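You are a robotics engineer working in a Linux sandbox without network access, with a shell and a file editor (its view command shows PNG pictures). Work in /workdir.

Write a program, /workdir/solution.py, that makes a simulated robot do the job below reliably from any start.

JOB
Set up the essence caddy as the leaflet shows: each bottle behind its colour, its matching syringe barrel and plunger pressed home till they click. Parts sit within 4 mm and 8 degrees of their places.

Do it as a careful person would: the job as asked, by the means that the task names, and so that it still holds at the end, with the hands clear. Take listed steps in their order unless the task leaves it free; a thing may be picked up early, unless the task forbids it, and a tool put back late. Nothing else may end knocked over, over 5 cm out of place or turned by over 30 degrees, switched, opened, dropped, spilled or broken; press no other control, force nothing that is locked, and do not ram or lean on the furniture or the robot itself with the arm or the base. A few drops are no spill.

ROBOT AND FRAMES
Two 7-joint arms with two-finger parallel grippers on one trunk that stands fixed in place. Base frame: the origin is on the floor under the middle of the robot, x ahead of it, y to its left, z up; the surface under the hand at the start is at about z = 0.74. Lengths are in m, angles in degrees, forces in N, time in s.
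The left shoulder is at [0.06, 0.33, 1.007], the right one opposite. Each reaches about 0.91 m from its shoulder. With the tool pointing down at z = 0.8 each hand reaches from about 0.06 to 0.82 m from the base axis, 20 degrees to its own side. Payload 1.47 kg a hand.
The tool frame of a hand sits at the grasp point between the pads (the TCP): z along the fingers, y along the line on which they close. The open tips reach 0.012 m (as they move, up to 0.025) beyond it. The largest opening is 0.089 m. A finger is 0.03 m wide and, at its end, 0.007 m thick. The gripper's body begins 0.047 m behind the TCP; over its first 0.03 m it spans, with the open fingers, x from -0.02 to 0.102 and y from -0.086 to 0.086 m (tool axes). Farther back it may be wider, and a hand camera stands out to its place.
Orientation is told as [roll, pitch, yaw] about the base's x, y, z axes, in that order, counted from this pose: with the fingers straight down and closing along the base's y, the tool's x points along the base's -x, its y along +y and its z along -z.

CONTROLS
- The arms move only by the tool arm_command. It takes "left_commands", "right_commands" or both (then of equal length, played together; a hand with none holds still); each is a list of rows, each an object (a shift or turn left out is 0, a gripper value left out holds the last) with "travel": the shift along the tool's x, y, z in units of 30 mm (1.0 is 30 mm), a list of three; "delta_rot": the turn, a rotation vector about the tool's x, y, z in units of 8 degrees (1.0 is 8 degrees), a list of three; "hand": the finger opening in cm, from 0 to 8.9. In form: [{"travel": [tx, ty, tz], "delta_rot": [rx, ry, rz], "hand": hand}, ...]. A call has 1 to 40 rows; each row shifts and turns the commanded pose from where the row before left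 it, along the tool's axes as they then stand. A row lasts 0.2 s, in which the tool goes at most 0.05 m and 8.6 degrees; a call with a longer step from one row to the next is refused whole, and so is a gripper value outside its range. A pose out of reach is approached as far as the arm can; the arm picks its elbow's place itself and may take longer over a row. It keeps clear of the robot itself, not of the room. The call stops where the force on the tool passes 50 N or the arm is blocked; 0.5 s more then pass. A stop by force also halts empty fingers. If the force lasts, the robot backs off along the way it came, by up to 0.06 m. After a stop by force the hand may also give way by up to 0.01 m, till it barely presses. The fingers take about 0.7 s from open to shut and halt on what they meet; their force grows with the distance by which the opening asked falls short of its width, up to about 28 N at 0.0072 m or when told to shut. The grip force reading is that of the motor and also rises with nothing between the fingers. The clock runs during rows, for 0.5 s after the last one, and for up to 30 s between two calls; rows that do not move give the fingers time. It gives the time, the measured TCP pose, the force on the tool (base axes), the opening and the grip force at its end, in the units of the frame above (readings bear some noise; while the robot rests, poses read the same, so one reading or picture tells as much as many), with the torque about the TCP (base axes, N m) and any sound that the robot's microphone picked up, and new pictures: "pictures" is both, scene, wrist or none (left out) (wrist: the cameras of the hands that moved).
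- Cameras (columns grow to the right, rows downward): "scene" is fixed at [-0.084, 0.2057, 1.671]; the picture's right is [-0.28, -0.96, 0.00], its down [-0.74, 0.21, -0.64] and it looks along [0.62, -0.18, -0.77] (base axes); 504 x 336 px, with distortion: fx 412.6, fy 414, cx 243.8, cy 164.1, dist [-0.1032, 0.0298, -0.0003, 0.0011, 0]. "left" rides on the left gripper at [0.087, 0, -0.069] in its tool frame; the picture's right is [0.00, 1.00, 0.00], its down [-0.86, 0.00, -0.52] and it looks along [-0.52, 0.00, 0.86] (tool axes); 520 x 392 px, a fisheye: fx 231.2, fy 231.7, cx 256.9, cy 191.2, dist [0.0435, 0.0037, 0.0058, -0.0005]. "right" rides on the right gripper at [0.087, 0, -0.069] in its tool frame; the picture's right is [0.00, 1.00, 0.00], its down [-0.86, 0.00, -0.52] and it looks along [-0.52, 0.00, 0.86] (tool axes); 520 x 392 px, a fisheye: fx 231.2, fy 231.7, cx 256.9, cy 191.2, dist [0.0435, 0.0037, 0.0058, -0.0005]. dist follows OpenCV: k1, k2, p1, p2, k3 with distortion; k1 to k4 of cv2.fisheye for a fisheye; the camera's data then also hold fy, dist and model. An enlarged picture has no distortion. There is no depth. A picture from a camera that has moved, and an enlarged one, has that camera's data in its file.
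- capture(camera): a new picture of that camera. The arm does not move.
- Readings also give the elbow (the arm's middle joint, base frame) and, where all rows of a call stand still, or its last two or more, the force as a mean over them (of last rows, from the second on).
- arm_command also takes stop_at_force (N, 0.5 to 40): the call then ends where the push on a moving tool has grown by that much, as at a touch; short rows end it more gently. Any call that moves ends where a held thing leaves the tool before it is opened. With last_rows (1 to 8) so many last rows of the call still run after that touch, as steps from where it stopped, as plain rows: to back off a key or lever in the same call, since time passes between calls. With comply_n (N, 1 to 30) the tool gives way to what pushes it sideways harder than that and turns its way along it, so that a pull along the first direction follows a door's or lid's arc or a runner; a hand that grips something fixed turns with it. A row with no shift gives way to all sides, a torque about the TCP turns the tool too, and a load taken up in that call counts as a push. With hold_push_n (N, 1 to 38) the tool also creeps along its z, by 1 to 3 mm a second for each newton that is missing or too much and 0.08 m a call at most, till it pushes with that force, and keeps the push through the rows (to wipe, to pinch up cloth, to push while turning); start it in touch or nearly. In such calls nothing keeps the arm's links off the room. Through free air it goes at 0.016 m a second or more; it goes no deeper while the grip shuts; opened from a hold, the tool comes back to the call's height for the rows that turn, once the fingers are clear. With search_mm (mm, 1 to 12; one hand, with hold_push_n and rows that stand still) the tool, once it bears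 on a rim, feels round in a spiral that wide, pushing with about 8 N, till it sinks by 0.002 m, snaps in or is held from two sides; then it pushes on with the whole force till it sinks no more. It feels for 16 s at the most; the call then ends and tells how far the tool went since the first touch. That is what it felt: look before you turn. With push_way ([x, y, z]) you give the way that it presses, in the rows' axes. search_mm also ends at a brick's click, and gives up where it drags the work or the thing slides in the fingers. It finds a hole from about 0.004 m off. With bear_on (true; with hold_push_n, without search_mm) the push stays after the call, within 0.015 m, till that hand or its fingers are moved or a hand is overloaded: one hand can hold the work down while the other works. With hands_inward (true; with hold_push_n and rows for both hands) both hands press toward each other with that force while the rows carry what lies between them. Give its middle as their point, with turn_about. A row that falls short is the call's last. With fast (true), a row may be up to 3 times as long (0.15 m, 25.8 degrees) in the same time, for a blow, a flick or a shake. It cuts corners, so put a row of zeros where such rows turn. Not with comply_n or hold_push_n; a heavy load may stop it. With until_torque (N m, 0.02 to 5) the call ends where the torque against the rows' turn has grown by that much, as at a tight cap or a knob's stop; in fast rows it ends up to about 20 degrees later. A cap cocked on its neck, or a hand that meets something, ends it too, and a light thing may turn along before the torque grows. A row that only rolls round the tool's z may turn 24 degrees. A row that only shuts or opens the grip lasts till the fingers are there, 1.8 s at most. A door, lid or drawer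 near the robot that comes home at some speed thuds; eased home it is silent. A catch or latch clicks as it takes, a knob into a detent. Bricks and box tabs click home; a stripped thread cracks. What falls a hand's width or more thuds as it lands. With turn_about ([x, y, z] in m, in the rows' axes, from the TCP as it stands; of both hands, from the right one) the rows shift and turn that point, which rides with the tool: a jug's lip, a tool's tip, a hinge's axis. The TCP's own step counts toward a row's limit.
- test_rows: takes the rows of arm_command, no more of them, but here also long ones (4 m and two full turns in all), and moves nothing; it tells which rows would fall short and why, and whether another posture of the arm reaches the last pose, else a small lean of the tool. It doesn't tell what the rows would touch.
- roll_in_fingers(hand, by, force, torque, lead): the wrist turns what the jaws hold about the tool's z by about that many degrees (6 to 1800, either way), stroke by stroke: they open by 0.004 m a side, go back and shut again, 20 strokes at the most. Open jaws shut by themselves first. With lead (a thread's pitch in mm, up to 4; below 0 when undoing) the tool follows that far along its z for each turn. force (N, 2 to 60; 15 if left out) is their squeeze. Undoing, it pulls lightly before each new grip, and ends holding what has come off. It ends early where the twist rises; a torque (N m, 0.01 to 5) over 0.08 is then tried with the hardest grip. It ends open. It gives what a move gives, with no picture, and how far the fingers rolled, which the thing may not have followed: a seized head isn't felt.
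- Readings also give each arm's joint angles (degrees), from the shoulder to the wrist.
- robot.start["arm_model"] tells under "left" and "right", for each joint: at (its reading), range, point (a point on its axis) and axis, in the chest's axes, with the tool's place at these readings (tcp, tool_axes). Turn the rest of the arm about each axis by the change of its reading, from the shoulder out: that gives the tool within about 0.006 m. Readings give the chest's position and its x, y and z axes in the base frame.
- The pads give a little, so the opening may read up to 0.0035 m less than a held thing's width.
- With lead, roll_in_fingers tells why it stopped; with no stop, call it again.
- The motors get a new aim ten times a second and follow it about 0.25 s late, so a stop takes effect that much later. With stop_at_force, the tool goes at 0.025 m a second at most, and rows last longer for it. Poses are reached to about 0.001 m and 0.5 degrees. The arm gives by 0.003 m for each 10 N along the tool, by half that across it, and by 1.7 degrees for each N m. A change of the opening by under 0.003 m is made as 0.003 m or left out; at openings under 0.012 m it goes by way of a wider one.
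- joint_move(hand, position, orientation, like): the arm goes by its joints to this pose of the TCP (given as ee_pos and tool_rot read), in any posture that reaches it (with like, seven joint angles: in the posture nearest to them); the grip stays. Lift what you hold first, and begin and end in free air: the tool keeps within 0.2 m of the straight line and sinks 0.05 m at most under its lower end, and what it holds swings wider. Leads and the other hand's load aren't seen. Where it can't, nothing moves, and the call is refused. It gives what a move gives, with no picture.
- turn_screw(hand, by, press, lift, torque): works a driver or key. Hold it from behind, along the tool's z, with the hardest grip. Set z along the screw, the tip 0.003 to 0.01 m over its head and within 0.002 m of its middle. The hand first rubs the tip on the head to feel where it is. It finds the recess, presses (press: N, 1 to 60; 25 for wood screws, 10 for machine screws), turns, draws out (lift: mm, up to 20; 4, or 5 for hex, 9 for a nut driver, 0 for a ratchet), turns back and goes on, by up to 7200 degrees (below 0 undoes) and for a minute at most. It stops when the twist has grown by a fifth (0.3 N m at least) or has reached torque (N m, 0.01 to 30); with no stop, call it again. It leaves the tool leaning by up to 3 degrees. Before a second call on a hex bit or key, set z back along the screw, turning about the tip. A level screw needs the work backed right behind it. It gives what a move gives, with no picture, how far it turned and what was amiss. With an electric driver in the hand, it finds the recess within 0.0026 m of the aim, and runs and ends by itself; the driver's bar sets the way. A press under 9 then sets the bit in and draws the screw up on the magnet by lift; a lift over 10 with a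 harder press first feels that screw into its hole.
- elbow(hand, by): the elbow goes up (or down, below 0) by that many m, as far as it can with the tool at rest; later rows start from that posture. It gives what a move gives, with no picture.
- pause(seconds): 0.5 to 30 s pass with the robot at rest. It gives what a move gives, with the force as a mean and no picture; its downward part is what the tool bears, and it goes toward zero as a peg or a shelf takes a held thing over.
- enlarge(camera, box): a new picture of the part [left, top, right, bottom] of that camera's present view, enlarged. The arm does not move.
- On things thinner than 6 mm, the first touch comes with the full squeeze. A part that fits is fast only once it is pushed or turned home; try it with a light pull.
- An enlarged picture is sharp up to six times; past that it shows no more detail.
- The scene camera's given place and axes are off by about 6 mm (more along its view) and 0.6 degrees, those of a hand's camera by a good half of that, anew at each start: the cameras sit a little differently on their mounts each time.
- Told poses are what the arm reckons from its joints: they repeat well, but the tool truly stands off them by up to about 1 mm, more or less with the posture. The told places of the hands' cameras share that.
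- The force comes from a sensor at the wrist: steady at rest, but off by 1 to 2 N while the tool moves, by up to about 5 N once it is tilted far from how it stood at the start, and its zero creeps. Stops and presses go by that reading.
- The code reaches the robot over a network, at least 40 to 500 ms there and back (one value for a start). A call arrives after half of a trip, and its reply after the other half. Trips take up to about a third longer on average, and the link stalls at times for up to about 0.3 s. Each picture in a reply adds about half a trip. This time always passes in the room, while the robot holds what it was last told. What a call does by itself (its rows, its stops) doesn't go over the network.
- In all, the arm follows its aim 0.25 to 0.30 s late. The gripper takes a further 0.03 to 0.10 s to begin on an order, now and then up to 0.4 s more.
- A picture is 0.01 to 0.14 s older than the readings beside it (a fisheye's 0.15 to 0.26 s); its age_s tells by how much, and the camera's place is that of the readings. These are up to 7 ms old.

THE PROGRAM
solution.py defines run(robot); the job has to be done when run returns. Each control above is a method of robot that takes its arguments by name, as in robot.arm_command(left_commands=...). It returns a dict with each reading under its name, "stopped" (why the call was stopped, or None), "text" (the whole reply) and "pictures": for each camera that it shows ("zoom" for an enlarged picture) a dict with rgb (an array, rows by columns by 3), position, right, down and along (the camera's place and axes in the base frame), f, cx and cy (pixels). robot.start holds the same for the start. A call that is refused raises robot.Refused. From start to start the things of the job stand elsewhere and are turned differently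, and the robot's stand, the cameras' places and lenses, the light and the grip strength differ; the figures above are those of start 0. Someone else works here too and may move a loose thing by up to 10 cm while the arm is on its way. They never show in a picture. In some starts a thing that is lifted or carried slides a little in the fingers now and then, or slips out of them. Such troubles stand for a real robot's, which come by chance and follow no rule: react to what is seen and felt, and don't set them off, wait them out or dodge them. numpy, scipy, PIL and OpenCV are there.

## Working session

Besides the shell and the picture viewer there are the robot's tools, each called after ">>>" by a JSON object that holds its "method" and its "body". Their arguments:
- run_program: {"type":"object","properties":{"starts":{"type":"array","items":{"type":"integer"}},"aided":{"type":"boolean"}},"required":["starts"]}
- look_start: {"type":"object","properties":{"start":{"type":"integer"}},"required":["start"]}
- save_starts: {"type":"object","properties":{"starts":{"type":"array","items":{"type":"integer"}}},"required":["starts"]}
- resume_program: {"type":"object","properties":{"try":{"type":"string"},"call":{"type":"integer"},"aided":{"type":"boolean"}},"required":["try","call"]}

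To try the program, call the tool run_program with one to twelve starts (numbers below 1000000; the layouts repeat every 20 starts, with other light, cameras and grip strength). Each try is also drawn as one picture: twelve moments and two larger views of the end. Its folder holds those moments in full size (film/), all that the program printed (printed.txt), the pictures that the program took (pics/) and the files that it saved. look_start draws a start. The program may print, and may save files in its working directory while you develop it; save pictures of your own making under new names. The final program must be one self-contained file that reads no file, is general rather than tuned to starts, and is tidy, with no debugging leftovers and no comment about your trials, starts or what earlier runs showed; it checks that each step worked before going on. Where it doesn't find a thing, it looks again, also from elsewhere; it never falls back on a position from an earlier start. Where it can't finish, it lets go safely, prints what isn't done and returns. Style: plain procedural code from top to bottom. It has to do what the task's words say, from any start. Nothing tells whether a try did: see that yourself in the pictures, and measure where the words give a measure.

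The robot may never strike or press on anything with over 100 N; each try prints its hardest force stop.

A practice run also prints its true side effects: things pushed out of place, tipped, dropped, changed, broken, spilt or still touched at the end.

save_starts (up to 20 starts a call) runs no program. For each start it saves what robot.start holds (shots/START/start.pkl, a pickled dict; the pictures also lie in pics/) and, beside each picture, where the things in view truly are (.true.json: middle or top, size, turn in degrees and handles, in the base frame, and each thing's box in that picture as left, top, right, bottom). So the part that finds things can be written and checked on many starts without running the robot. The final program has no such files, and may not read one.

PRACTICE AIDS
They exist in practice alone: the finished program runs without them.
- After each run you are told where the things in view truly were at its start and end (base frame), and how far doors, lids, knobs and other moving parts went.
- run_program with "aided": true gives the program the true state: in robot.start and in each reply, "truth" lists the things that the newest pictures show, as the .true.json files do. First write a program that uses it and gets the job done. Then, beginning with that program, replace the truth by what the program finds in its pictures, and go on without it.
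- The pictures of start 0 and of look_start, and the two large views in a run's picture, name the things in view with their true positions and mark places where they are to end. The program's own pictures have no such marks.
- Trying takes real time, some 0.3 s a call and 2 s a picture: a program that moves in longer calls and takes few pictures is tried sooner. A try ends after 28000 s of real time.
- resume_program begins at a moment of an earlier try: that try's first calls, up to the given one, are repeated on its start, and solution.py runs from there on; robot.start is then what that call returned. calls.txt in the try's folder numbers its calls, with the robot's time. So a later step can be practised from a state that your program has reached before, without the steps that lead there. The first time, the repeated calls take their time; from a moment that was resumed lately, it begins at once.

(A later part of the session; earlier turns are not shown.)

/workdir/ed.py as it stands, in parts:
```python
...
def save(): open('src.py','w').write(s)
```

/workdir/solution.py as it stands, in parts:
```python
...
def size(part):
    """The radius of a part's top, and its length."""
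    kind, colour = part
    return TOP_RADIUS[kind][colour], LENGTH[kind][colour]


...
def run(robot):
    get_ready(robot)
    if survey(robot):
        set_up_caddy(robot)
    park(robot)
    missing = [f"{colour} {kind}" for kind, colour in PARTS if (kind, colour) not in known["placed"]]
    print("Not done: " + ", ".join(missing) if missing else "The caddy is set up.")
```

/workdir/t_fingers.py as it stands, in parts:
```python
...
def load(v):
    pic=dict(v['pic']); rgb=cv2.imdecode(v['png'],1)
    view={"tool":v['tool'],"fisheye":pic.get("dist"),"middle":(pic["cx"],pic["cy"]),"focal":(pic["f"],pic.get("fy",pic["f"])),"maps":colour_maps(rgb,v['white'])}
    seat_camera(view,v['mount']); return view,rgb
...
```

>>> {"method": "run_program", "body": {"starts": [2011,2012,2013,2014,2015,2016,2017,2018,2019,2020]}}

```text
start 2011: the program ran to its end; ended at 675 s after 413 calls; force stops 0; side effects: none; picture: runs/046_start2011/film.png
truly, at the start (base frame, m): marble essence caddy middle [0.417, 0.056, 0.755], turned -95.0 degrees; red essence bottle middle [0.403, 0.303, 0.784], turned -97.0 degrees; blue essence bottle middle [0.429, 0.23, 0.784], turned -60.0 degrees; orange essence bottle middle [0.32, 0.348, 0.784], turned -150.0 degrees; red syringe barrel middle [0.384, -0.172, 0.782], turned -63.0 degrees; red syringe plunger middle [0.431, -0.148, 0.785], turned -63.0 degrees; blue syringe barrel middle [0.405, -0.213, 0.79], turned -63.0 degrees; blue syringe plunger middle [0.41, -0.107, 0.793], turned -63.0 degrees; orange syringe barrel middle [0.363, -0.13, 0.796], turned -63.0 degrees; orange syringe plunger middle [0.451, -0.189, 0.799], turned -63.0 degrees; syringe block middle [0.407, -0.16, 0.76], turned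 -63.0 degrees; essence caddy leaflet middle [0.598, 0.038, 0.873], turned -88.0 degrees
truly, at the end (base frame, m): marble essence caddy middle [0.417, 0.056, 0.755], turned -95.0 degrees; red essence bottle middle [0.434, 0.127, 0.792], turned -157.0 degrees; blue essence bottle middle [0.428, 0.055, 0.792], turned -60.0 degrees; orange essence bottle middle [0.422, -0.017, 0.792], turned -140.0 degrees; red syringe barrel middle [0.434, 0.127, 0.862], turned -23.0 degrees; red syringe plunger middle [0.434, 0.127, 0.878], turned -48.0 degrees; blue syringe barrel middle [0.428, 0.055, 0.87], turned -27.0 degrees; blue syringe plunger middle [0.428, 0.055, 0.886], turned -25.0 degrees; orange syringe barrel middle [0.422, -0.017, 0.876], turned -13.0 degrees; orange syringe plunger middle [0.422, -0.017, 0.892], turned -3.0 degrees; white spray pump middle [0.455, 0.58, 0.802], turned -90.0 degrees; scrap tray middle [0.345, 0.53, 0.752], turned -90.0 degrees; pump block middle [0.455, 0.58, 0.786], turned -90.0 degrees; perfume flacon middle [0.44, 0.72, 0.787], turned -90.0 degrees
The caddy is set up.

start 2012: the program ran to its end; ended at 681 s after 416 calls; force stops 0; side effects: none; picture: runs/046_start2012/film.png
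truly, at the start (base frame, m): marble essence caddy middle [0.574, 0.045, 0.755], turned -98.0 degrees; red essence bottle middle [0.491, 0.219, 0.784], turned 82.0 degrees; blue essence bottle middle [0.594, 0.215, 0.784], turned -117.0 degrees; orange essence bottle middle [0.573, 0.335, 0.784], turned -169.0 degrees; red syringe barrel middle [0.505, -0.16, 0.782], turned -101.0 degrees; red syringe plunger middle [0.556, -0.17, 0.785], turned -101.0 degrees; blue syringe barrel middle [0.496, -0.205, 0.79], turned -101.0 degrees; blue syringe plunger middle [0.565, -0.125, 0.793], turned -101.0 degrees; orange syringe barrel middle [0.514, -0.115, 0.796], turned -101.0 degrees; orange syringe plunger middle [0.547, -0.215, 0.799], turned -101.0 degrees; syringe block middle [0.53, -0.165, 0.76], turned -101.0 degrees; essence caddy leaflet middle [0.751, 0.015, 0.873], turned -89.0 degrees
truly, at the end (base frame, m): marble essence caddy middle [0.574, 0.045, 0.755], turned -98.0 degrees; red essence bottle middle [0.596, 0.115, 0.792], turned 32.0 degrees; blue essence bottle middle [0.585, 0.044, 0.792], turned -167.0 degrees; orange essence bottle middle [0.574, -0.028, 0.792], turned 131.0 degrees; red syringe barrel middle [0.596, 0.115, 0.862], turned -68.0 degrees; red syringe plunger middle [0.596, 0.115, 0.878], turned -88.0 degrees; blue syringe barrel middle [0.585, 0.044, 0.87], turned -51.0 degrees; blue syringe plunger middle [0.585, 0.044, 0.886], turned -104.0 degrees; orange syringe barrel middle [0.574, -0.028, 0.876], turned -42.0 degrees; orange syringe plunger middle [0.574, -0.028, 0.892], turned -95.0 degrees; scrap tray middle [0.495, 0.53, 0.752], turned -90.0 degrees; white spray pump middle [0.605, 0.58, 0.802], turned -90.0 degrees
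The caddy is set up.

start 2013: the program ran to its end; ended at 673 s after 441 calls; force stops 0; side effects: none; picture: runs/046_start2013/film.png
truly, at the start (base frame, m): marble essence caddy middle [0.651, 0.023, 0.755], turned -137.0 degrees; red essence bottle middle [0.744, 0.158, 0.784], turned -103.0 degrees; blue essence bottle middle [0.796, 0.103, 0.784], turned -132.0 degrees; orange essence bottle middle [0.892, 0.231, 0.784], turned -73.0 degrees; red syringe barrel middle [0.477, -0.127, 0.782], turned -161.0 degrees; red syringe plunger middle [0.495, -0.176, 0.785], turned -161.0 degrees; blue syringe barrel middle [0.434, -0.142, 0.79], turned -161.0 degrees; blue syringe plunger middle [0.538, -0.161, 0.793], turned -161.0 degrees; orange syringe barrel middle [0.521, -0.112, 0.796], turned -161.0 degrees; orange syringe plunger middle [0.451, -0.191, 0.799], turned -161.0 degrees; syringe block middle [0.486, -0.151, 0.76], turned -161.0 degrees; essence caddy leaflet middle [0.798, -0.128, 0.873], turned -132.0 degrees
truly, at the end (base frame, m): marble essence caddy middle [0.651, 0.023, 0.755], turned -137.0 degrees; red essence bottle middle [0.711, 0.065, 0.792], turned -94.0 degrees; blue essence bottle middle [0.659, 0.014, 0.792], turned -132.0 degrees; orange essence bottle middle [0.607, -0.035, 0.792], turned -53.0 degrees; red syringe barrel middle [0.711, 0.065, 0.862], turned -90.0 degrees; red syringe plunger middle [0.711, 0.065, 0.878], turned -146.0 degrees; blue syringe barrel middle [0.659, 0.014, 0.87], turned -142.0 degrees; blue syringe plunger middle [0.659, 0.014, 0.886], turned -161.0 degrees; orange syringe barrel middle [0.607, -0.035, 0.876], turned 173.0 degrees; orange syringe plunger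 middle [0.607, -0.035, 0.892], turned -153.0 degrees
truly, parts that move: light switch rocker turns from -7 (shut) to 7 (open) degrees: 7 at the start, 7 to 7 on the way, 7 at the end
The caddy is set up.

start 2014: the program ran to its end; ended at 710 s after 437 calls; force stops 0; side effects: none; picture: runs/046_start2014/film.png
truly, at the start (base frame, m): marble essence caddy middle [0.396, 0.129, 0.755], turned -71.0 degrees; red essence bottle middle [0.302, 0.297, 0.784], turned -90.0 degrees; blue essence bottle middle [0.399, 0.313, 0.784], turned -116.0 degrees; orange essence bottle middle [0.492, 0.41, 0.784], turned -74.0 degrees; red syringe barrel middle [0.333, -0.106, 0.782], turned -80.0 degrees; red syringe plunger middle [0.385, -0.097, 0.785], turned -80.0 degrees; blue syringe barrel middle [0.341, -0.152, 0.79], turned -80.0 degrees; blue syringe plunger middle [0.377, -0.052, 0.793], turned -80.0 degrees; orange syringe barrel middle [0.326, -0.061, 0.796], turned -80.0 degrees; orange syringe plunger middle [0.392, -0.143, 0.799], turned -80.0 degrees; syringe block middle [0.359, -0.102, 0.76], turned -80.0 degrees; essence caddy leaflet middle [0.6, 0.12, 0.873], turned -89.0 degrees
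truly, at the end (base frame, m): marble essence caddy middle [0.396, 0.129, 0.755], turned -71.0 degrees; red essence bottle middle [0.384, 0.201, 0.792], turned 0.0 degrees; blue essence bottle middle [0.406, 0.134, 0.792], turned -115.0 degrees; orange essence bottle middle [0.43, 0.064, 0.792], turned 135.0 degrees; red syringe barrel middle [0.384, 0.201, 0.862], turned -31.0 degrees; red syringe plunger middle [0.384, 0.201, 0.878], turned -68.0 degrees; blue syringe barrel middle [0.406, 0.134, 0.87], turned -19.0 degrees; blue syringe plunger middle [0.406, 0.134, 0.886], turned -86.0 degrees; orange syringe barrel middle [0.43, 0.064, 0.876], turned -28.0 degrees; orange syringe plunger middle [0.43, 0.064, 0.892], turned -78.0 degrees; white spray pump middle [0.455, 0.63, 0.802], turned -90.0 degrees; scrap tray middle [0.345, 0.58, 0.752], turned -90.0 degrees; pump block middle [0.455, 0.63, 0.786], turned -90.0 degrees
The caddy is set up.

start 2015: the program ran to its end; ended at 844 s after 419 calls; force stops 0; side effects: none; picture: runs/046_start2015/film.png
truly, at the start (base frame, m): marble essence caddy middle [0.353, 0.158, 0.755], turned -92.0 degrees; red essence bottle middle [0.278, 0.372, 0.784], turned -76.0 degrees; blue essence bottle middle [0.378, 0.37, 0.784], turned 19.0 degrees; orange essence bottle middle [0.425, 0.517, 0.784], turned 24.0 degrees; red syringe barrel middle [0.345, -0.07, 0.782], turned -73.0 degrees; red syringe plunger middle [0.395, -0.055, 0.785], turned -73.0 degrees; blue syringe barrel middle [0.359, -0.114, 0.79], turned -73.0 degrees; blue syringe plunger middle [0.381, -0.011, 0.793], turned -73.0 degrees; orange syringe barrel middle [0.332, -0.026, 0.796], turned -73.0 degrees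; orange syringe plunger middle [0.408, -0.099, 0.799], turned -73.0 degrees; syringe block middle [0.37, -0.062, 0.76], turned -73.0 degrees; light switch rocker middle [0.685, 0.2, 1.193], turned to 7.0 degrees (shut -7.0, open 7.0); essence caddy leaflet middle [0.557, 0.175, 0.873], turned -93.0 degrees
truly, at the end (base frame, m): marble essence caddy middle [0.353, 0.158, 0.755], turned -92.0 degrees; red essence bottle middle [0.366, 0.229, 0.792], turned -36.0 degrees; blue essence bottle middle [0.365, 0.157, 0.792], turned -91.0 degrees; orange essence bottle middle [0.361, 0.085, 0.792], turned -36.0 degrees; red syringe barrel middle [0.366, 0.229, 0.862], turned -44.0 degrees; red syringe plunger middle [0.366, 0.229, 0.878], turned -16.0 degrees; blue syringe barrel middle [0.365, 0.157, 0.87], turned -23.0 degrees; blue syringe plunger middle [0.365, 0.157, 0.886], turned -18.0 degrees; orange syringe barrel middle [0.361, 0.085, 0.876], turned -33.0 degrees; orange syringe plunger middle [0.361, 0.085, 0.892], turned -80.0 degrees; white spray pump middle [0.405, 0.68, 0.802], turned -90.0 degrees; scrap tray middle [0.295, 0.63, 0.752], turned -90.0 degrees; pump block middle [0.405, 0.68, 0.786], turned -90.0 degrees
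truly, parts that move: light switch rocker turns from -7 (shut) to 7 (open) degrees: 7 at the start, 7 to 7 on the way, 7 at the end
The caddy is set up.

start 2016: the program ran to its end; ended at 1032 s after 485 calls; force stops 0; side effects: none; picture: runs/046_start2016/film.png
truly, at the start (base frame, m): marble essence caddy middle [0.33, 0.118, 0.755], turned -94.0 degrees; red essence bottle middle [0.296, 0.356, 0.784], turned -177.0 degrees; blue essence bottle middle [0.371, 0.35, 0.784], turned -163.0 degrees; orange essence bottle middle [0.347, 0.428, 0.784], turned 1.0 degrees; red syringe barrel middle [0.325, -0.123, 0.782], turned -85.0 degrees; red syringe plunger middle [0.377, -0.119, 0.785], turned -85.0 degrees; blue syringe barrel middle [0.329, -0.169, 0.79], turned -85.0 degrees; blue syringe plunger middle [0.373, -0.073, 0.793], turned -85.0 degrees; orange syringe barrel middle [0.322, -0.078, 0.796], turned -85.0 degrees; orange syringe plunger middle [0.381, -0.165, 0.799], turned -85.0 degrees; essence caddy leaflet middle [0.554, 0.095, 0.873], turned -89.0 degrees; syringe block middle [0.351, -0.121, 0.76], turned -85.0 degrees; light switch rocker middle [0.686, 0.15, 1.193], turned to 7.0 degrees (shut -7.0, open 7.0)
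truly, at the end (base frame, m): marble essence caddy middle [0.33, 0.118, 0.755], turned -94.0 degrees; red essence bottle middle [0.346, 0.19, 0.792], turned -158.0 degrees; blue essence bottle middle [0.342, 0.118, 0.792], turned -173.0 degrees; orange essence bottle middle [0.336, 0.046, 0.792], turned -129.0 degrees; red syringe barrel middle [0.346, 0.19, 0.862], turned -25.0 degrees; red syringe plunger middle [0.346, 0.19, 0.878], turned -19.0 degrees; blue syringe barrel middle [0.342, 0.118, 0.87], turned 5.0 degrees; blue syringe plunger middle [0.342, 0.118, 0.886], turned -82.0 degrees; orange syringe barrel middle [0.336, 0.046, 0.876], turned -35.0 degrees; orange syringe plunger middle [0.336, 0.046, 0.892], turned -104.0 degrees; scrap tray middle [0.295, 0.58, 0.752], turned -90.0 degrees
truly, parts that move: light switch rocker turns from -7 (shut) to 7 (open) degrees: 7 at the start, 7 to 7 on the way, 7 at the end
The caddy is set up.

start 2017: the program ran to its end; ended at 659 s after 425 calls; force stops 0; side effects: none; picture: runs/046_start2017/film.png
truly, at the start (base frame, m): marble essence caddy middle [0.411, 0.061, 0.755], turned -92.0 degrees; red essence bottle middle [0.31, 0.242, 0.784], turned 44.0 degrees; blue essence bottle middle [0.447, 0.224, 0.784], turned -80.0 degrees; orange essence bottle middle [0.472, 0.377, 0.784], turned 51.0 degrees; red syringe barrel middle [0.308, -0.14, 0.782], turned -91.0 degrees; red syringe plunger middle [0.36, -0.14, 0.785], turned -91.0 degrees; blue syringe barrel middle [0.307, -0.186, 0.79], turned -91.0 degrees; blue syringe plunger middle [0.36, -0.094, 0.793], turned -91.0 degrees; orange syringe barrel middle [0.308, -0.094, 0.796], turned -91.0 degrees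; orange syringe plunger middle [0.359, -0.186, 0.799], turned -91.0 degrees; syringe block middle [0.334, -0.14, 0.76], turned -91.0 degrees; essence caddy leaflet middle [0.604, 0.091, 0.873], turned -90.0 degrees
truly, at the end (base frame, m): marble essence caddy middle [0.411, 0.061, 0.755], turned -92.0 degrees; red essence bottle middle [0.426, 0.133, 0.792], turned -55.0 degrees; blue essence bottle middle [0.423, 0.061, 0.792], turned -80.0 degrees; orange essence bottle middle [0.42, -0.011, 0.792], turned -29.0 degrees; red syringe barrel middle [0.426, 0.133, 0.862], turned -30.0 degrees; red syringe plunger middle [0.426, 0.133, 0.878], turned -41.0 degrees; blue syringe barrel middle [0.423, 0.061, 0.87], turned -1.0 degrees; blue syringe plunger middle [0.423, 0.061, 0.886], turned -133.0 degrees; orange syringe barrel middle [0.42, -0.011, 0.876], turned -179.0 degrees; orange syringe plunger middle [0.42, -0.011, 0.892], turned -122.0 degrees; white spray pump middle [0.455, 0.58, 0.802], turned -90.0 degrees; scrap tray middle [0.345, 0.53, 0.752], turned -90.0 degrees; pump block middle [0.455, 0.58, 0.786], turned -90.0 degrees; perfume flacon middle [0.44, 0.72, 0.787], turned -90.0 degrees
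The caddy is set up.

start 2018: the program ran to its end; ended at 708 s after 463 calls; force stops 0; side effects: none; picture: runs/046_start2018/film.png
truly, at the start (base frame, m): marble essence caddy middle [0.652, 0.052, 0.755], turned -85.0 degrees; red essence bottle middle [0.629, 0.245, 0.784], turned -125.0 degrees; blue essence bottle middle [0.702, 0.253, 0.784], turned -87.0 degrees; orange essence bottle middle [0.696, 0.336, 0.784], turned 0.0 degrees; red syringe barrel middle [0.628, -0.181, 0.782], turned -91.0 degrees; red syringe plunger middle [0.68, -0.182, 0.785], turned -91.0 degrees; blue syringe barrel middle [0.627, -0.227, 0.79], turned -91.0 degrees; blue syringe plunger middle [0.681, -0.136, 0.793], turned -91.0 degrees; orange syringe barrel middle [0.629, -0.135, 0.796], turned -91.0 degrees; orange syringe plunger middle [0.679, -0.228, 0.799], turned -91.0 degrees; white spray pump middle [0.705, 0.58, 0.802], turned -90.0 degrees; scrap tray middle [0.595, 0.53, 0.752], turned -90.0 degrees; perfume flacon middle [0.69, 0.72, 0.787], turned -90.0 degrees; pump block middle [0.705, 0.58, 0.786], turned -90.0 degrees; clogged spray pump middle [0.57, 0.88, 0.746], turned -90.0 degrees; syringe block middle [0.654, -0.181, 0.76], turned -91.0 degrees
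truly, at the end (base frame, m): marble essence caddy middle [0.652, 0.052, 0.755], turned -85.0 degrees; red essence bottle middle [0.658, 0.125, 0.792], turned -134.0 degrees; blue essence bottle middle [0.664, 0.053, 0.792], turned -87.0 degrees; orange essence bottle middle [0.671, -0.019, 0.792], turned 0.0 degrees; red syringe barrel middle [0.658, 0.125, 0.862], turned -55.0 degrees; red syringe plunger middle [0.658, 0.125, 0.878], turned -59.0 degrees; blue syringe barrel middle [0.664, 0.053, 0.87], turned -41.0 degrees; blue syringe plunger middle [0.664, 0.053, 0.886], turned -102.0 degrees; orange syringe barrel middle [0.671, -0.019, 0.876], turned -32.0 degrees; orange syringe plunger middle [0.671, -0.019, 0.892], turned -115.0 degrees
truly, parts that move: light switch rocker turns from -7 (shut) to 7 (open) degrees: 7 at the start, 7 to 7 on the way, 7 at the end
The caddy is set up.

start 2019: the program ran to its end; ended at 647 s after 412 calls; force stops 0; side effects: none; picture: runs/046_start2019/film.png
truly, at the start (base frame, m): marble essence caddy middle [0.382, 0.0, 0.755], turned -86.0 degrees; red essence bottle middle [0.359, 0.2, 0.784], turned -34.0 degrees; blue essence bottle middle [0.451, 0.168, 0.784], turned -77.0 degrees; orange essence bottle middle [0.441, 0.256, 0.784], turned -168.0 degrees; red syringe barrel middle [0.407, -0.214, 0.782], turned -92.0 degrees; red syringe plunger middle [0.459, -0.216, 0.785], turned -92.0 degrees; blue syringe barrel middle [0.406, -0.26, 0.79], turned -92.0 degrees; blue syringe plunger middle [0.461, -0.17, 0.793], turned -92.0 degrees; orange syringe barrel middle [0.409, -0.168, 0.796], turned -92.0 degrees; orange syringe plunger middle [0.458, -0.262, 0.799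], turned -92.0 degrees; syringe block middle [0.433, -0.215, 0.76], turned -92.0 degrees; essence caddy leaflet middle [0.611, 0.01, 0.873], turned -90.0 degrees; light switch rocker middle [0.735, 0.05, 1.193], turned to 7.0 degrees (shut -7.0, open 7.0)
truly, at the end (base frame, m): marble essence caddy middle [0.382, 0.0, 0.755], turned -86.0 degrees; red essence bottle middle [0.389, 0.072, 0.792], turned -24.0 degrees; blue essence bottle middle [0.394, 0.001, 0.792], turned -77.0 degrees; orange essence bottle middle [0.399, -0.071, 0.792], turned 172.0 degrees; red syringe barrel middle [0.389, 0.073, 0.862], turned -54.0 degrees; red syringe plunger middle [0.389, 0.073, 0.878], turned -69.0 degrees; blue syringe barrel middle [0.394, 0.001, 0.87], turned -32.0 degrees; blue syringe plunger middle [0.394, 0.001, 0.886], turned -100.0 degrees; orange syringe barrel middle [0.399, -0.071, 0.876], turned -42.0 degrees; orange syringe plunger middle [0.399, -0.071, 0.892], turned -90.0 degrees; white spray pump middle [0.455, 0.53, 0.802], turned -90.0 degrees; scrap tray middle [0.345, 0.48, 0.752], turned -90.0 degrees; pump block middle [0.455, 0.53, 0.786], turned -90.0 degrees; perfume flacon middle [0.44, 0.67, 0.787], turned -90.0 degrees
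truly, parts that move: light switch rocker turns from -7 (shut) to 7 (open) degrees: 7 at the start, 7 to 7 on the way, 7 at the end
The caddy is set up.

start 2020: the program ran to its end; ended at 777 s after 437 calls; force stops 0; side effects: none; picture: runs/046_start2020/film.png
truly, at the start (base frame, m): marble essence caddy middle [0.602, 0.009, 0.755], turned -146.0 degrees; red essence bottle middle [0.675, 0.174, 0.784], turned -143.0 degrees; blue essence bottle middle [0.729, 0.125, 0.784], turned -128.0 degrees; orange essence bottle middle [0.843, 0.151, 0.784], turned 112.0 degrees; red syringe barrel middle [0.392, -0.147, 0.782], turned -103.0 degrees; red syringe plunger middle [0.443, -0.159, 0.785], turned -103.0 degrees; blue syringe barrel middle [0.382, -0.192, 0.79], turned -103.0 degrees; blue syringe plunger middle [0.454, -0.115, 0.793], turned -103.0 degrees; orange syringe barrel middle [0.403, -0.103, 0.796], turned -103.0 degrees; orange syringe plunger middle [0.432, -0.204, 0.799], turned -103.0 degrees; syringe block middle [0.418, -0.153, 0.76], turned -103.0 degrees; essence caddy leaflet middle [0.703, -0.158, 0.873], turned -136.0 degrees
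truly, at the end (base frame, m): marble essence caddy middle [0.602, 0.009, 0.755], turned -146.0 degrees; red essence bottle middle [0.667, 0.041, 0.792], turned -133.0 degrees; blue essence bottle middle [0.608, 0.0, 0.792], turned -97.0 degrees; orange essence bottle middle [0.55, -0.041, 0.792], turned 82.0 degrees; red syringe barrel middle [0.667, 0.041, 0.862], turned -80.0 degrees; red syringe plunger middle [0.667, 0.041, 0.878], turned -97.0 degrees; blue syringe barrel middle [0.608, 0.0, 0.87], turned -64.0 degrees; blue syringe plunger middle [0.608, 0.0, 0.886], turned -115.0 degrees; orange syringe barrel middle [0.55, -0.041, 0.876], turned 174.0 degrees; orange syringe plunger middle [0.55, -0.041, 0.892], turned -102.0 degrees
The caddy is set up.
```

```bash
cd /workdir; cat > retries2.py <<'E'
import glob,os
from PIL import Image,ImageDraw
rows=[]
for d in sorted(glob.glob('runs/042_start*')+glob.glob('runs/046_start*')):
    calls=[l.split() for l in open(d+'/calls.txt')]
    names=[c[-1] for c in calls]
    pics=sorted([f for f in glob.glob(d+'/pics/*.png') if not os.path.basename(f).startswith('000')],key=lambda f:int(os.path.basename(f).split('_')[0]))
    pi=[i for i,n in enumerate(names) if n in('enlarge','capture')]
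    assert len(pi)==len(pics)
    jm=[i for i,n in enumerate(names) if n=='joint_move'][1::2]
    segs=list(zip(jm,jm[1:]))
    code=lambda a,b:''.join({'arm_command':'a','enlarge':'Z','capture':'C','joint_move':'j'}[n] for n in names[a+1:b+1])
    longest=max(len(code(a,b).split('Z')[-1]) for a,b in segs)
    if longest>33: print(d,'long insertion',longest)
    for k,(a,b) in enumerate(segs):
        if k>=2 and 'capture' in names[a:b]:
            pa,pb=segs[k-1]
            print(d[-4:],'calls',pa+1,pb+1,code(pa,pb),'then',code(a,b)[:34])
            z=[(calls[i][0],pics[pi.index(i)]) for i in range(pa,pb) if i in pi][-2:]
            c=[(calls[i][0],pics[pi.index(i)]) for i in range(a,b) if names[i]=='capture'][1:2]
            rows.append((d,z+c))
S=190
W=Image.new('RGB',(2*(S*2+252+10),S*((len(rows)+1)//2)))
for r,(d,z) in enumerate(rows):
    for c,(n,f) in enumerate(z):
        im=Image.open(f).convert('RGB'); im=im.resize((int(S*im.size[0]/im.size[1]),S))
        ImageDraw.Draw(im).text((3,3),d[-4:]+' #'+n,fill=(255,255,0))
        W.paste(im,(r%2*(S*2+262)+c*S,r//2*S))
W.save('/tmp/retry.png')
E
python3 retries2.py
python3 - <<'E'
import numpy as np
# caddy (x, y, yaw) and the red, blue, orange bottles' true end places, from the reports
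D=[(.437,.013,-88,.446,.085,.449,.014,.45,-.059),(.364,.037,-84,.369,.11,.375,.038,.382,-.034),(.389,.107,-117,.432,.165,.398,.103,.366,.038),(.456,.043,71,.422,-.022,.446,.047,.469,.115),(.462,.045,-98,.483,.115,.473,.043,.463,-.028),(.376,.038,-86,.381,.112,.387,.039,.393,-.033),(.378,-.022,-83,.379,.05,.389,-.022,.399,-.092),(.549,.05,-83,.551,.123,.559,.051,.568,-.021),(.437,.039,-87,.443,.112,.447,.04,.452,-.032),(.338,.104,-112,.376,.167,.348,.1,.322,.033),
(.417,.056,-95,.434,.127,.428,.055,.422,-.017),(.574,.045,-98,.596,.115,.585,.044,.574,-.028),(.651,.023,-137,.711,.065,.659,.014,.607,-.035),(.396,.129,-71,.384,.201,.406,.134,.43,.064),(.353,.158,-92,.366,.229,.365,.157,.361,.085),(.33,.118,-94,.346,.19,.342,.118,.336,.046),(.411,.061,-92,.426,.133,.423,.061,.42,-.011),(.652,.052,-85,.658,.125,.664,.053,.671,-.019),(.382,0,-86,.389,.072,.394,.001,.399,-.071),(.602,.009,-146,.667,.041,.608,0,.55,-.041)]
e=[]
for r in D:
    a=np.radians(r[2]);R=np.array([[np.cos(a),-np.sin(a)],[np.sin(a),np.cos(a)]])
    e+=[np.linalg.norm(np.array(r[3+2*i:5+2*i])-r[:2]-R@[x,.011]) for i,x in enumerate((-.072,0,.072))]
print('largest offset mm',1000*max(e))
E
cmp solution.py final_v5.py && cmp solution.py runs/046_start2020/solution.py && echo final in place
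```

```text
2001 calls 151 165 aZaZaaaZaaajaj then aZaZaaCaCaCaZaZaaaaZaaaZaZaZaaaaaa
2003 calls 69 90 aZaZaaaaZaaaZaaaaajaj then aZaZaaCaCaCaZaZaZaZaaaaaZaaaaZaZaZ
2004 calls 69 85 aZaZaaaaaZaaajaj then aZaZaaCaCaCaZaZaZaZaaaZaaaZaZaZaZa
2005 calls 105 114 aZaZaajaj then aZaZaaCaCaCaZaZaZaaaZaaaaZaZaZaZaa
2005 calls 160 181 aZaZaaaaaZaaaaaaaajaj then aZaZaaCaCaCaZaZaaaaaaZaaaZaZaZaZaZ
2016 calls 104 118 aZaZaaaZaaajaj then aZaZaaCaCaCaZaZaZaaaZaaaaZaZaaaaZa
2016 calls 118 168 aZaZaaCaCaCaZaZaZaaaZaaaaZaZaaaaZaZaZaaaaaaaaaajaj then aZaZaaCaCaCaZaZaZaaaZaaaZaZaZaZaaa
largest offset mm 1.781903735304863
final in place
```

View /tmp/retry.png

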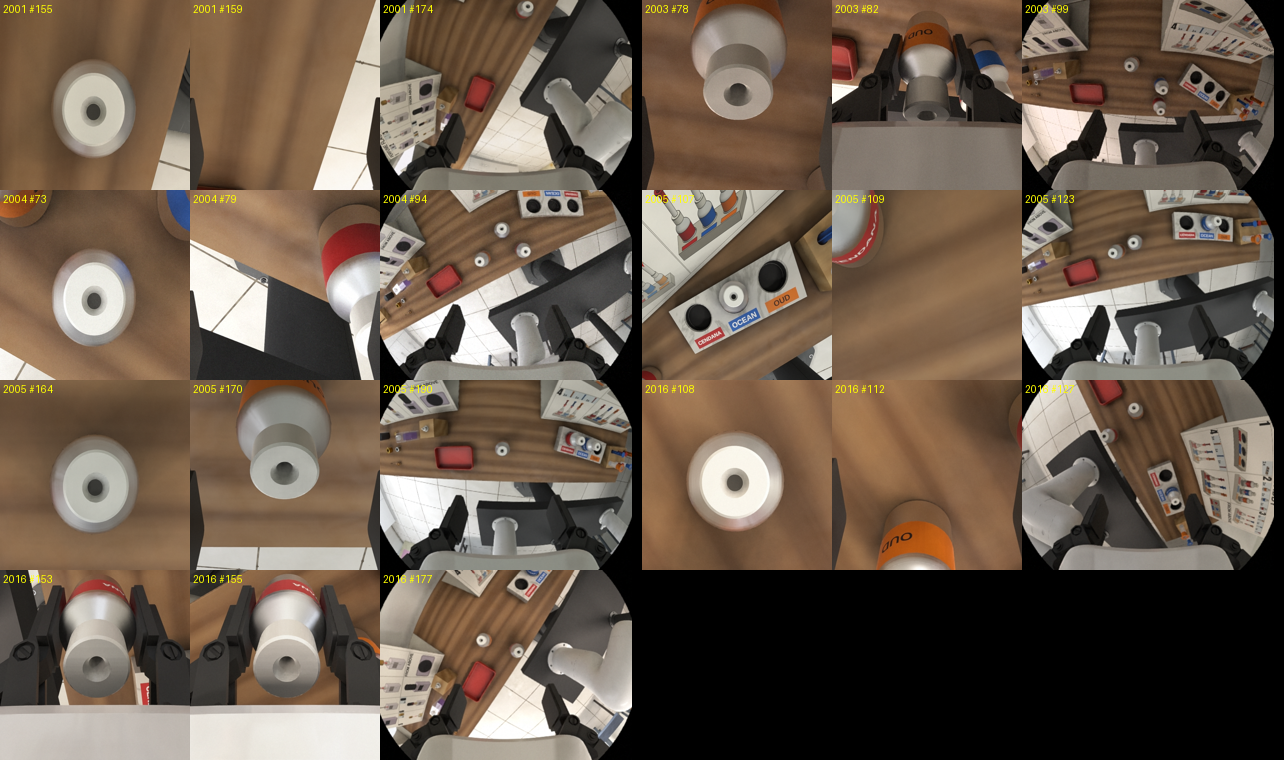

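```bash
cd /workdir; sed -n 136,168p runs/046_start2016/calls.txt | awk '{printf "%s:%s:%s  ", $1,$2,substr($4,1,3)} END{print ""}'; python3 - <<'E'
import glob,os,json,numpy as np
from PIL import Image,ImageDraw
d='runs/046_start2016'
calls=[l.split() for l in open(d+'/calls.txt')]
pics=sorted([f for f in glob.glob(d+'/pics/*.png') if not os.path.basename(f).startswith('000')],key=lambda f:int(os.path.basename(f).split('_')[0]))
pc=[c for c in calls if c[-1] in('enlarge','capture')]
sel=[(c,f) for c,f in zip(pc,pics) if 138<=int(c[0])<=160]
S=250
W=Image.new('RGB',(S*len(sel),S))
for i,(c,f) in enumerate(sel):
    im=Image.open(f).convert('RGB').resize((S,S))
    j=json.load(open(f[:-4]+'.json')); print(c[0],np.round(j['position'],3),np.round(j['along'],2))
    ImageDraw.Draw(im).text((3,3),'#'+c[0],fill=(255,255,0))
    W.paste(im,(i*S,0))
W.save('/tmp/p.png')
open('solution.py','w').write('def run(robot):\n    print(robot.start["text"][:1500])\n')
E
```

```text
136:282.7:arm  137:284.5:arm  138:287.3:arm  139:287.8:enl  140:294.8:arm  141:296.5:arm  142:298.7:arm  143:302.2:arm  144:302.8:enl  145:308.1:arm  146:308.7:enl  147:312.2:arm  148:313.5:arm  149:315.0:arm  150:316.8:arm  151:317.3:enl  152:321.7:arm  153:322.2:enl  154:326.6:arm  155:327.1:enl  156:329.1:arm  157:330.8:arm  158:332.5:arm  159:341.3:arm  160:342.8:arm  161:344.5:arm  162:347.3:arm  163:348.9:arm  164:354.6:arm  165:356.3:arm  166:359.5:joi  167:361.0:arm  168:362.2:joi  
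139 [0.197 0.422 0.966] [ 0.1  -0.05 -0.99]
144 [0.198 0.422 0.948] [ 0.09 -0.05 -0.99]
146 [0.29  0.374 0.948] [-0.04 -0.1  -0.99]
151 [0.353 0.279 0.957] [-0.12 -0.01 -0.99]
153 [0.281 0.384 0.958] [-0.03 -0.11 -0.99]
155 [0.197 0.422 0.957] [ 0.09 -0.05 -0.99]
```

View /tmp/p.png

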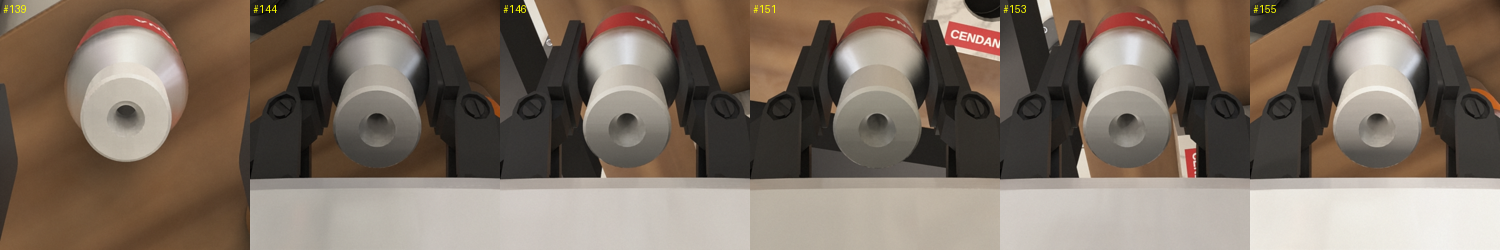

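>>> {"method": "resume_program", "body": {"try": "046_start2016", "call": 149}}

```text
start 2016: the program ran to its end; ended at 315 s after 0 calls; force stops 0; side effects: essence red is still touched; picture: runs/047_start2016/film.png
truly, at the start (base frame, m): marble essence caddy middle [0.33, 0.118, 0.755], turned -94.0 degrees; red essence bottle middle [0.296, 0.356, 0.784], turned -177.0 degrees; blue essence bottle middle [0.371, 0.35, 0.784], turned -163.0 degrees; orange essence bottle middle [0.347, 0.428, 0.784], turned 1.0 degrees; red syringe barrel middle [0.325, -0.123, 0.782], turned -85.0 degrees; red syringe plunger middle [0.377, -0.119, 0.785], turned -85.0 degrees; blue syringe barrel middle [0.329, -0.169, 0.79], turned -85.0 degrees; blue syringe plunger middle [0.373, -0.073, 0.793], turned -85.0 degrees; orange syringe barrel middle [0.322, -0.078, 0.796], turned -85.0 degrees; orange syringe plunger middle [0.381, -0.165, 0.799], turned -85.0 degrees; essence caddy leaflet middle [0.554, 0.095, 0.873], turned -89.0 degrees; syringe block middle [0.351, -0.121, 0.76], turned -85.0 degrees; light switch rocker middle [0.686, 0.15, 1.193], turned to 7.0 degrees (shut -7.0, open 7.0)
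truly, at the end (base frame, m): marble essence caddy middle [0.33, 0.118, 0.755], turned -94.0 degrees; red essence bottle middle [0.304, 0.274, 0.841], turned 41.0 degrees; blue essence bottle middle [0.342, 0.118, 0.792], turned -173.0 degrees; orange essence bottle middle [0.347, 0.428, 0.784], turned 1.0 degrees; red syringe barrel middle [0.325, -0.123, 0.782], turned -85.0 degrees; red syringe plunger middle [0.377, -0.119, 0.785], turned -85.0 degrees; blue syringe barrel middle [0.329, -0.169, 0.79], turned -85.0 degrees; blue syringe plunger middle [0.373, -0.073, 0.793], turned -85.0 degrees; orange syringe barrel middle [0.322, -0.078, 0.796], turned -85.0 degrees; orange syringe plunger middle [0.381, -0.165, 0.799], turned -85.0 degrees; essence caddy leaflet middle [0.554, 0.095, 0.873], turned -89.0 degrees; scrap tray middle [0.295, 0.58, 0.752], turned -90.0 degrees; white spray pump middle [0.405, 0.63, 0.802], turned -90.0 degrees; pump block middle [0.405, 0.63, 0.786], turned -90.0 degrees; syringe block middle [0.351, -0.121, 0.76], turned -85.0 degrees
truly, parts that move: light switch rocker turns from -7 (shut) to 7 (open) degrees: 7 at the start, 7 to 7 on the way, 7 at the end
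time: 315.0
left_ee_pos: [0.3035, 0.2728, 0.85]
left_tool_rot: [-0.6, 24.4, -171.1]
left_contact_force: [-0.3, 0.3, -0.8]
left_torque: [-0.03, 0.0, -0.02]
left_grip_width: 0.0443
left_grasp_force: 27.7
left_joint angles: [72.8, -102.0, -64.6, 181.1, -88.9, 98.1, 78.6]
left_elbow: [0.0191, 0.622, 0.9681]
left hand out of reach, approached as far as the arm can: row 2 (row 2: joint 4 at its end (1 is at the shoulder); short by 0.004 m and 6.0 degrees)
right_ee_pos: [0.26, -0.4801, 1.0801]
right_tool_rot: [0.0, 0.1, 179.9]
right_contact_force: [-0.2, -0.3, 0.2]
right_torque: [0.03, -0.04, 0.0]
right_grip_width: 0.0889
right_grasp_force: 0.1
right_joint angles: [-35.1, -44.8, -1.2, 135.2, -0.8, 89.6, -35.8]
right_elbow: [-0.079, -0.2341, 1.2521]
left joints allow a turn about the tool's z of: [250.0, -90.0]
chest position: [-0.0, 0.0, 1.007]
chest axes: [[1.0, 0.0, 0.0], [0.0, 1.0, 0.0], [0.0, 0.0, 1.0]]
```

```bash
cd /workdir; printf 'def run(robot):\n    s = robot.start\n    print(s["stopped"], s.get("heard"), s["left_grip_width"], s["left_ee_pos"], s["left_contact_force"])\n' > solution.py
```

```text
(no output)
```

>>> {"method": "resume_program", "body": {"try": "042_start2003", "call": 83}}

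```text
start 2003: the program ran to its end; ended at 128 s after 0 calls; force stops 0; side effects: essence orange is still touched; picture: runs/048_start2003/film.png
truly, at the start (base frame, m): marble essence caddy middle [0.389, 0.107, 0.755], turned -117.0 degrees; red essence bottle middle [0.326, 0.293, 0.784], turned -80.0 degrees; blue essence bottle middle [0.398, 0.292, 0.784], turned -106.0 degrees; orange essence bottle middle [0.465, 0.396, 0.784], turned 117.0 degrees; red syringe barrel middle [0.31, -0.112, 0.782], turned -82.0 degrees; red syringe plunger middle [0.362, -0.105, 0.785], turned -82.0 degrees; blue syringe barrel middle [0.316, -0.158, 0.79], turned -82.0 degrees; blue syringe plunger middle [0.356, -0.06, 0.793], turned -82.0 degrees; orange syringe barrel middle [0.304, -0.066, 0.796], turned -82.0 degrees; orange syringe plunger middle [0.368, -0.151, 0.799], turned -82.0 degrees; syringe block middle [0.336, -0.109, 0.76], turned -82.0 degrees; essence caddy leaflet middle [0.612, 0.089, 0.873], turned -89.0 degrees; white spray pump middle [0.455, 0.63, 0.802], turned -90.0 degrees
truly, at the end (base frame, m): marble essence caddy middle [0.389, 0.107, 0.755], turned -117.0 degrees; red essence bottle middle [0.326, 0.293, 0.784], turned -80.0 degrees; blue essence bottle middle [0.398, 0.292, 0.784], turned -106.0 degrees; orange essence bottle middle [0.467, 0.384, 0.787], turned 110.0 degrees; red syringe barrel middle [0.31, -0.112, 0.782], turned -82.0 degrees; red syringe plunger middle [0.362, -0.105, 0.785], turned -82.0 degrees; blue syringe barrel middle [0.316, -0.158, 0.79], turned -82.0 degrees; blue syringe plunger middle [0.356, -0.06, 0.793], turned -82.0 degrees; orange syringe barrel middle [0.304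, -0.066, 0.796], turned -82.0 degrees; orange syringe plunger middle [0.368, -0.151, 0.799], turned -82.0 degrees; white spray pump middle [0.455, 0.63, 0.802], turned -90.0 degrees; scrap tray middle [0.345, 0.58, 0.752], turned -90.0 degrees; pump block middle [0.455, 0.63, 0.786], turned -90.0 degrees; essence caddy leaflet middle [0.612, 0.089, 0.873], turned -89.0 degrees; perfume flacon middle [0.44, 0.77, 0.787], turned -90.0 degrees; perfume flacon leaflet middle [0.61, 0.77, 0.873], turned -90.0 degrees
stopped in row 3 (left hand): the held thing left the tool; the commanded pose is now the measured one None 0.0356 [0.4668, 0.3729, 0.8493] [0.0, -0.1, 0.1]
```

>>> {"method": "resume_program", "body": {"try": "042_start2005", "call": 174}}

```text
start 2005: the program ran to its end; ended at 312 s after 0 calls; force stops 0; side effects: essence orange is still touched; picture: runs/049_start2005/film.png
truly, at the start (base frame, m): marble essence caddy middle [0.462, 0.045, 0.755], turned -98.0 degrees; red essence bottle middle [0.394, 0.256, 0.784], turned -72.0 degrees; blue essence bottle middle [0.465, 0.226, 0.784], turned -75.0 degrees; orange essence bottle middle [0.436, 0.35, 0.784], turned 53.0 degrees; red syringe barrel middle [0.415, -0.161, 0.782], turned -86.0 degrees; red syringe plunger middle [0.467, -0.157, 0.785], turned -86.0 degrees; blue syringe barrel middle [0.418, -0.207, 0.79], turned -86.0 degrees; blue syringe plunger middle [0.463, -0.111, 0.793], turned -86.0 degrees; orange syringe barrel middle [0.412, -0.115, 0.796], turned -86.0 degrees; orange syringe plunger middle [0.47, -0.203, 0.799], turned -86.0 degrees; syringe block middle [0.441, -0.159, 0.76], turned -86.0 degrees; essence caddy leaflet middle [0.645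, 0.017, 0.873], turned -88.0 degrees; light switch rocker middle [0.786, 0.1, 1.193], turned to 7.0 degrees (shut -7.0, open 7.0)
truly, at the end (base frame, m): marble essence caddy middle [0.462, 0.045, 0.755], turned -98.0 degrees; red essence bottle middle [0.483, 0.115, 0.792], turned -72.0 degrees; blue essence bottle middle [0.473, 0.043, 0.792], turned -125.0 degrees; orange essence bottle middle [0.434, 0.351, 0.784], turned 52.0 degrees; red syringe barrel middle [0.415, -0.161, 0.782], turned -86.0 degrees; red syringe plunger middle [0.467, -0.157, 0.785], turned -86.0 degrees; blue syringe barrel middle [0.418, -0.207, 0.79], turned -86.0 degrees; blue syringe plunger middle [0.463, -0.111, 0.793], turned -86.0 degrees; orange syringe barrel middle [0.412, -0.115, 0.796], turned -86.0 degrees; orange syringe plunger middle [0.47, -0.203, 0.799], turned -86.0 degrees; scrap tray middle [0.395, 0.53, 0.752], turned -90.0 degrees; white spray pump middle [0.505, 0.58, 0.802], turned -90.0 degrees; pump block middle [0.505, 0.58, 0.786], turned -90.0 degrees; perfume flacon middle [0.49, 0.72, 0.787], turned -90.0 degrees; essence caddy leaflet middle [0.645, 0.017, 0.873], turned -88.0 degrees; perfume flacon leaflet middle [0.661, 0.72, 0.873], turned -90.0 degrees
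truly, parts that move: light switch rocker turns from -7 (shut) to 7 (open) degrees: 7 at the start, 7 to 7 on the way, 7 at the end
stopped in row 5 (left hand): the force on the tool changed by as much as was asked; the commanded pose now lies on the row's line, as far along as the tool got None 0.0356 [0.4359, 0.351, 0.8262] [0.1, 0.3, -0.7]
```

```bash
cd /workdir; cp final_v5.py solution.py; cmp solution.py runs/046_start2020/solution.py && echo "final in place"; wc -l solution.py
```

```text
final in place
1185 solution.py
```

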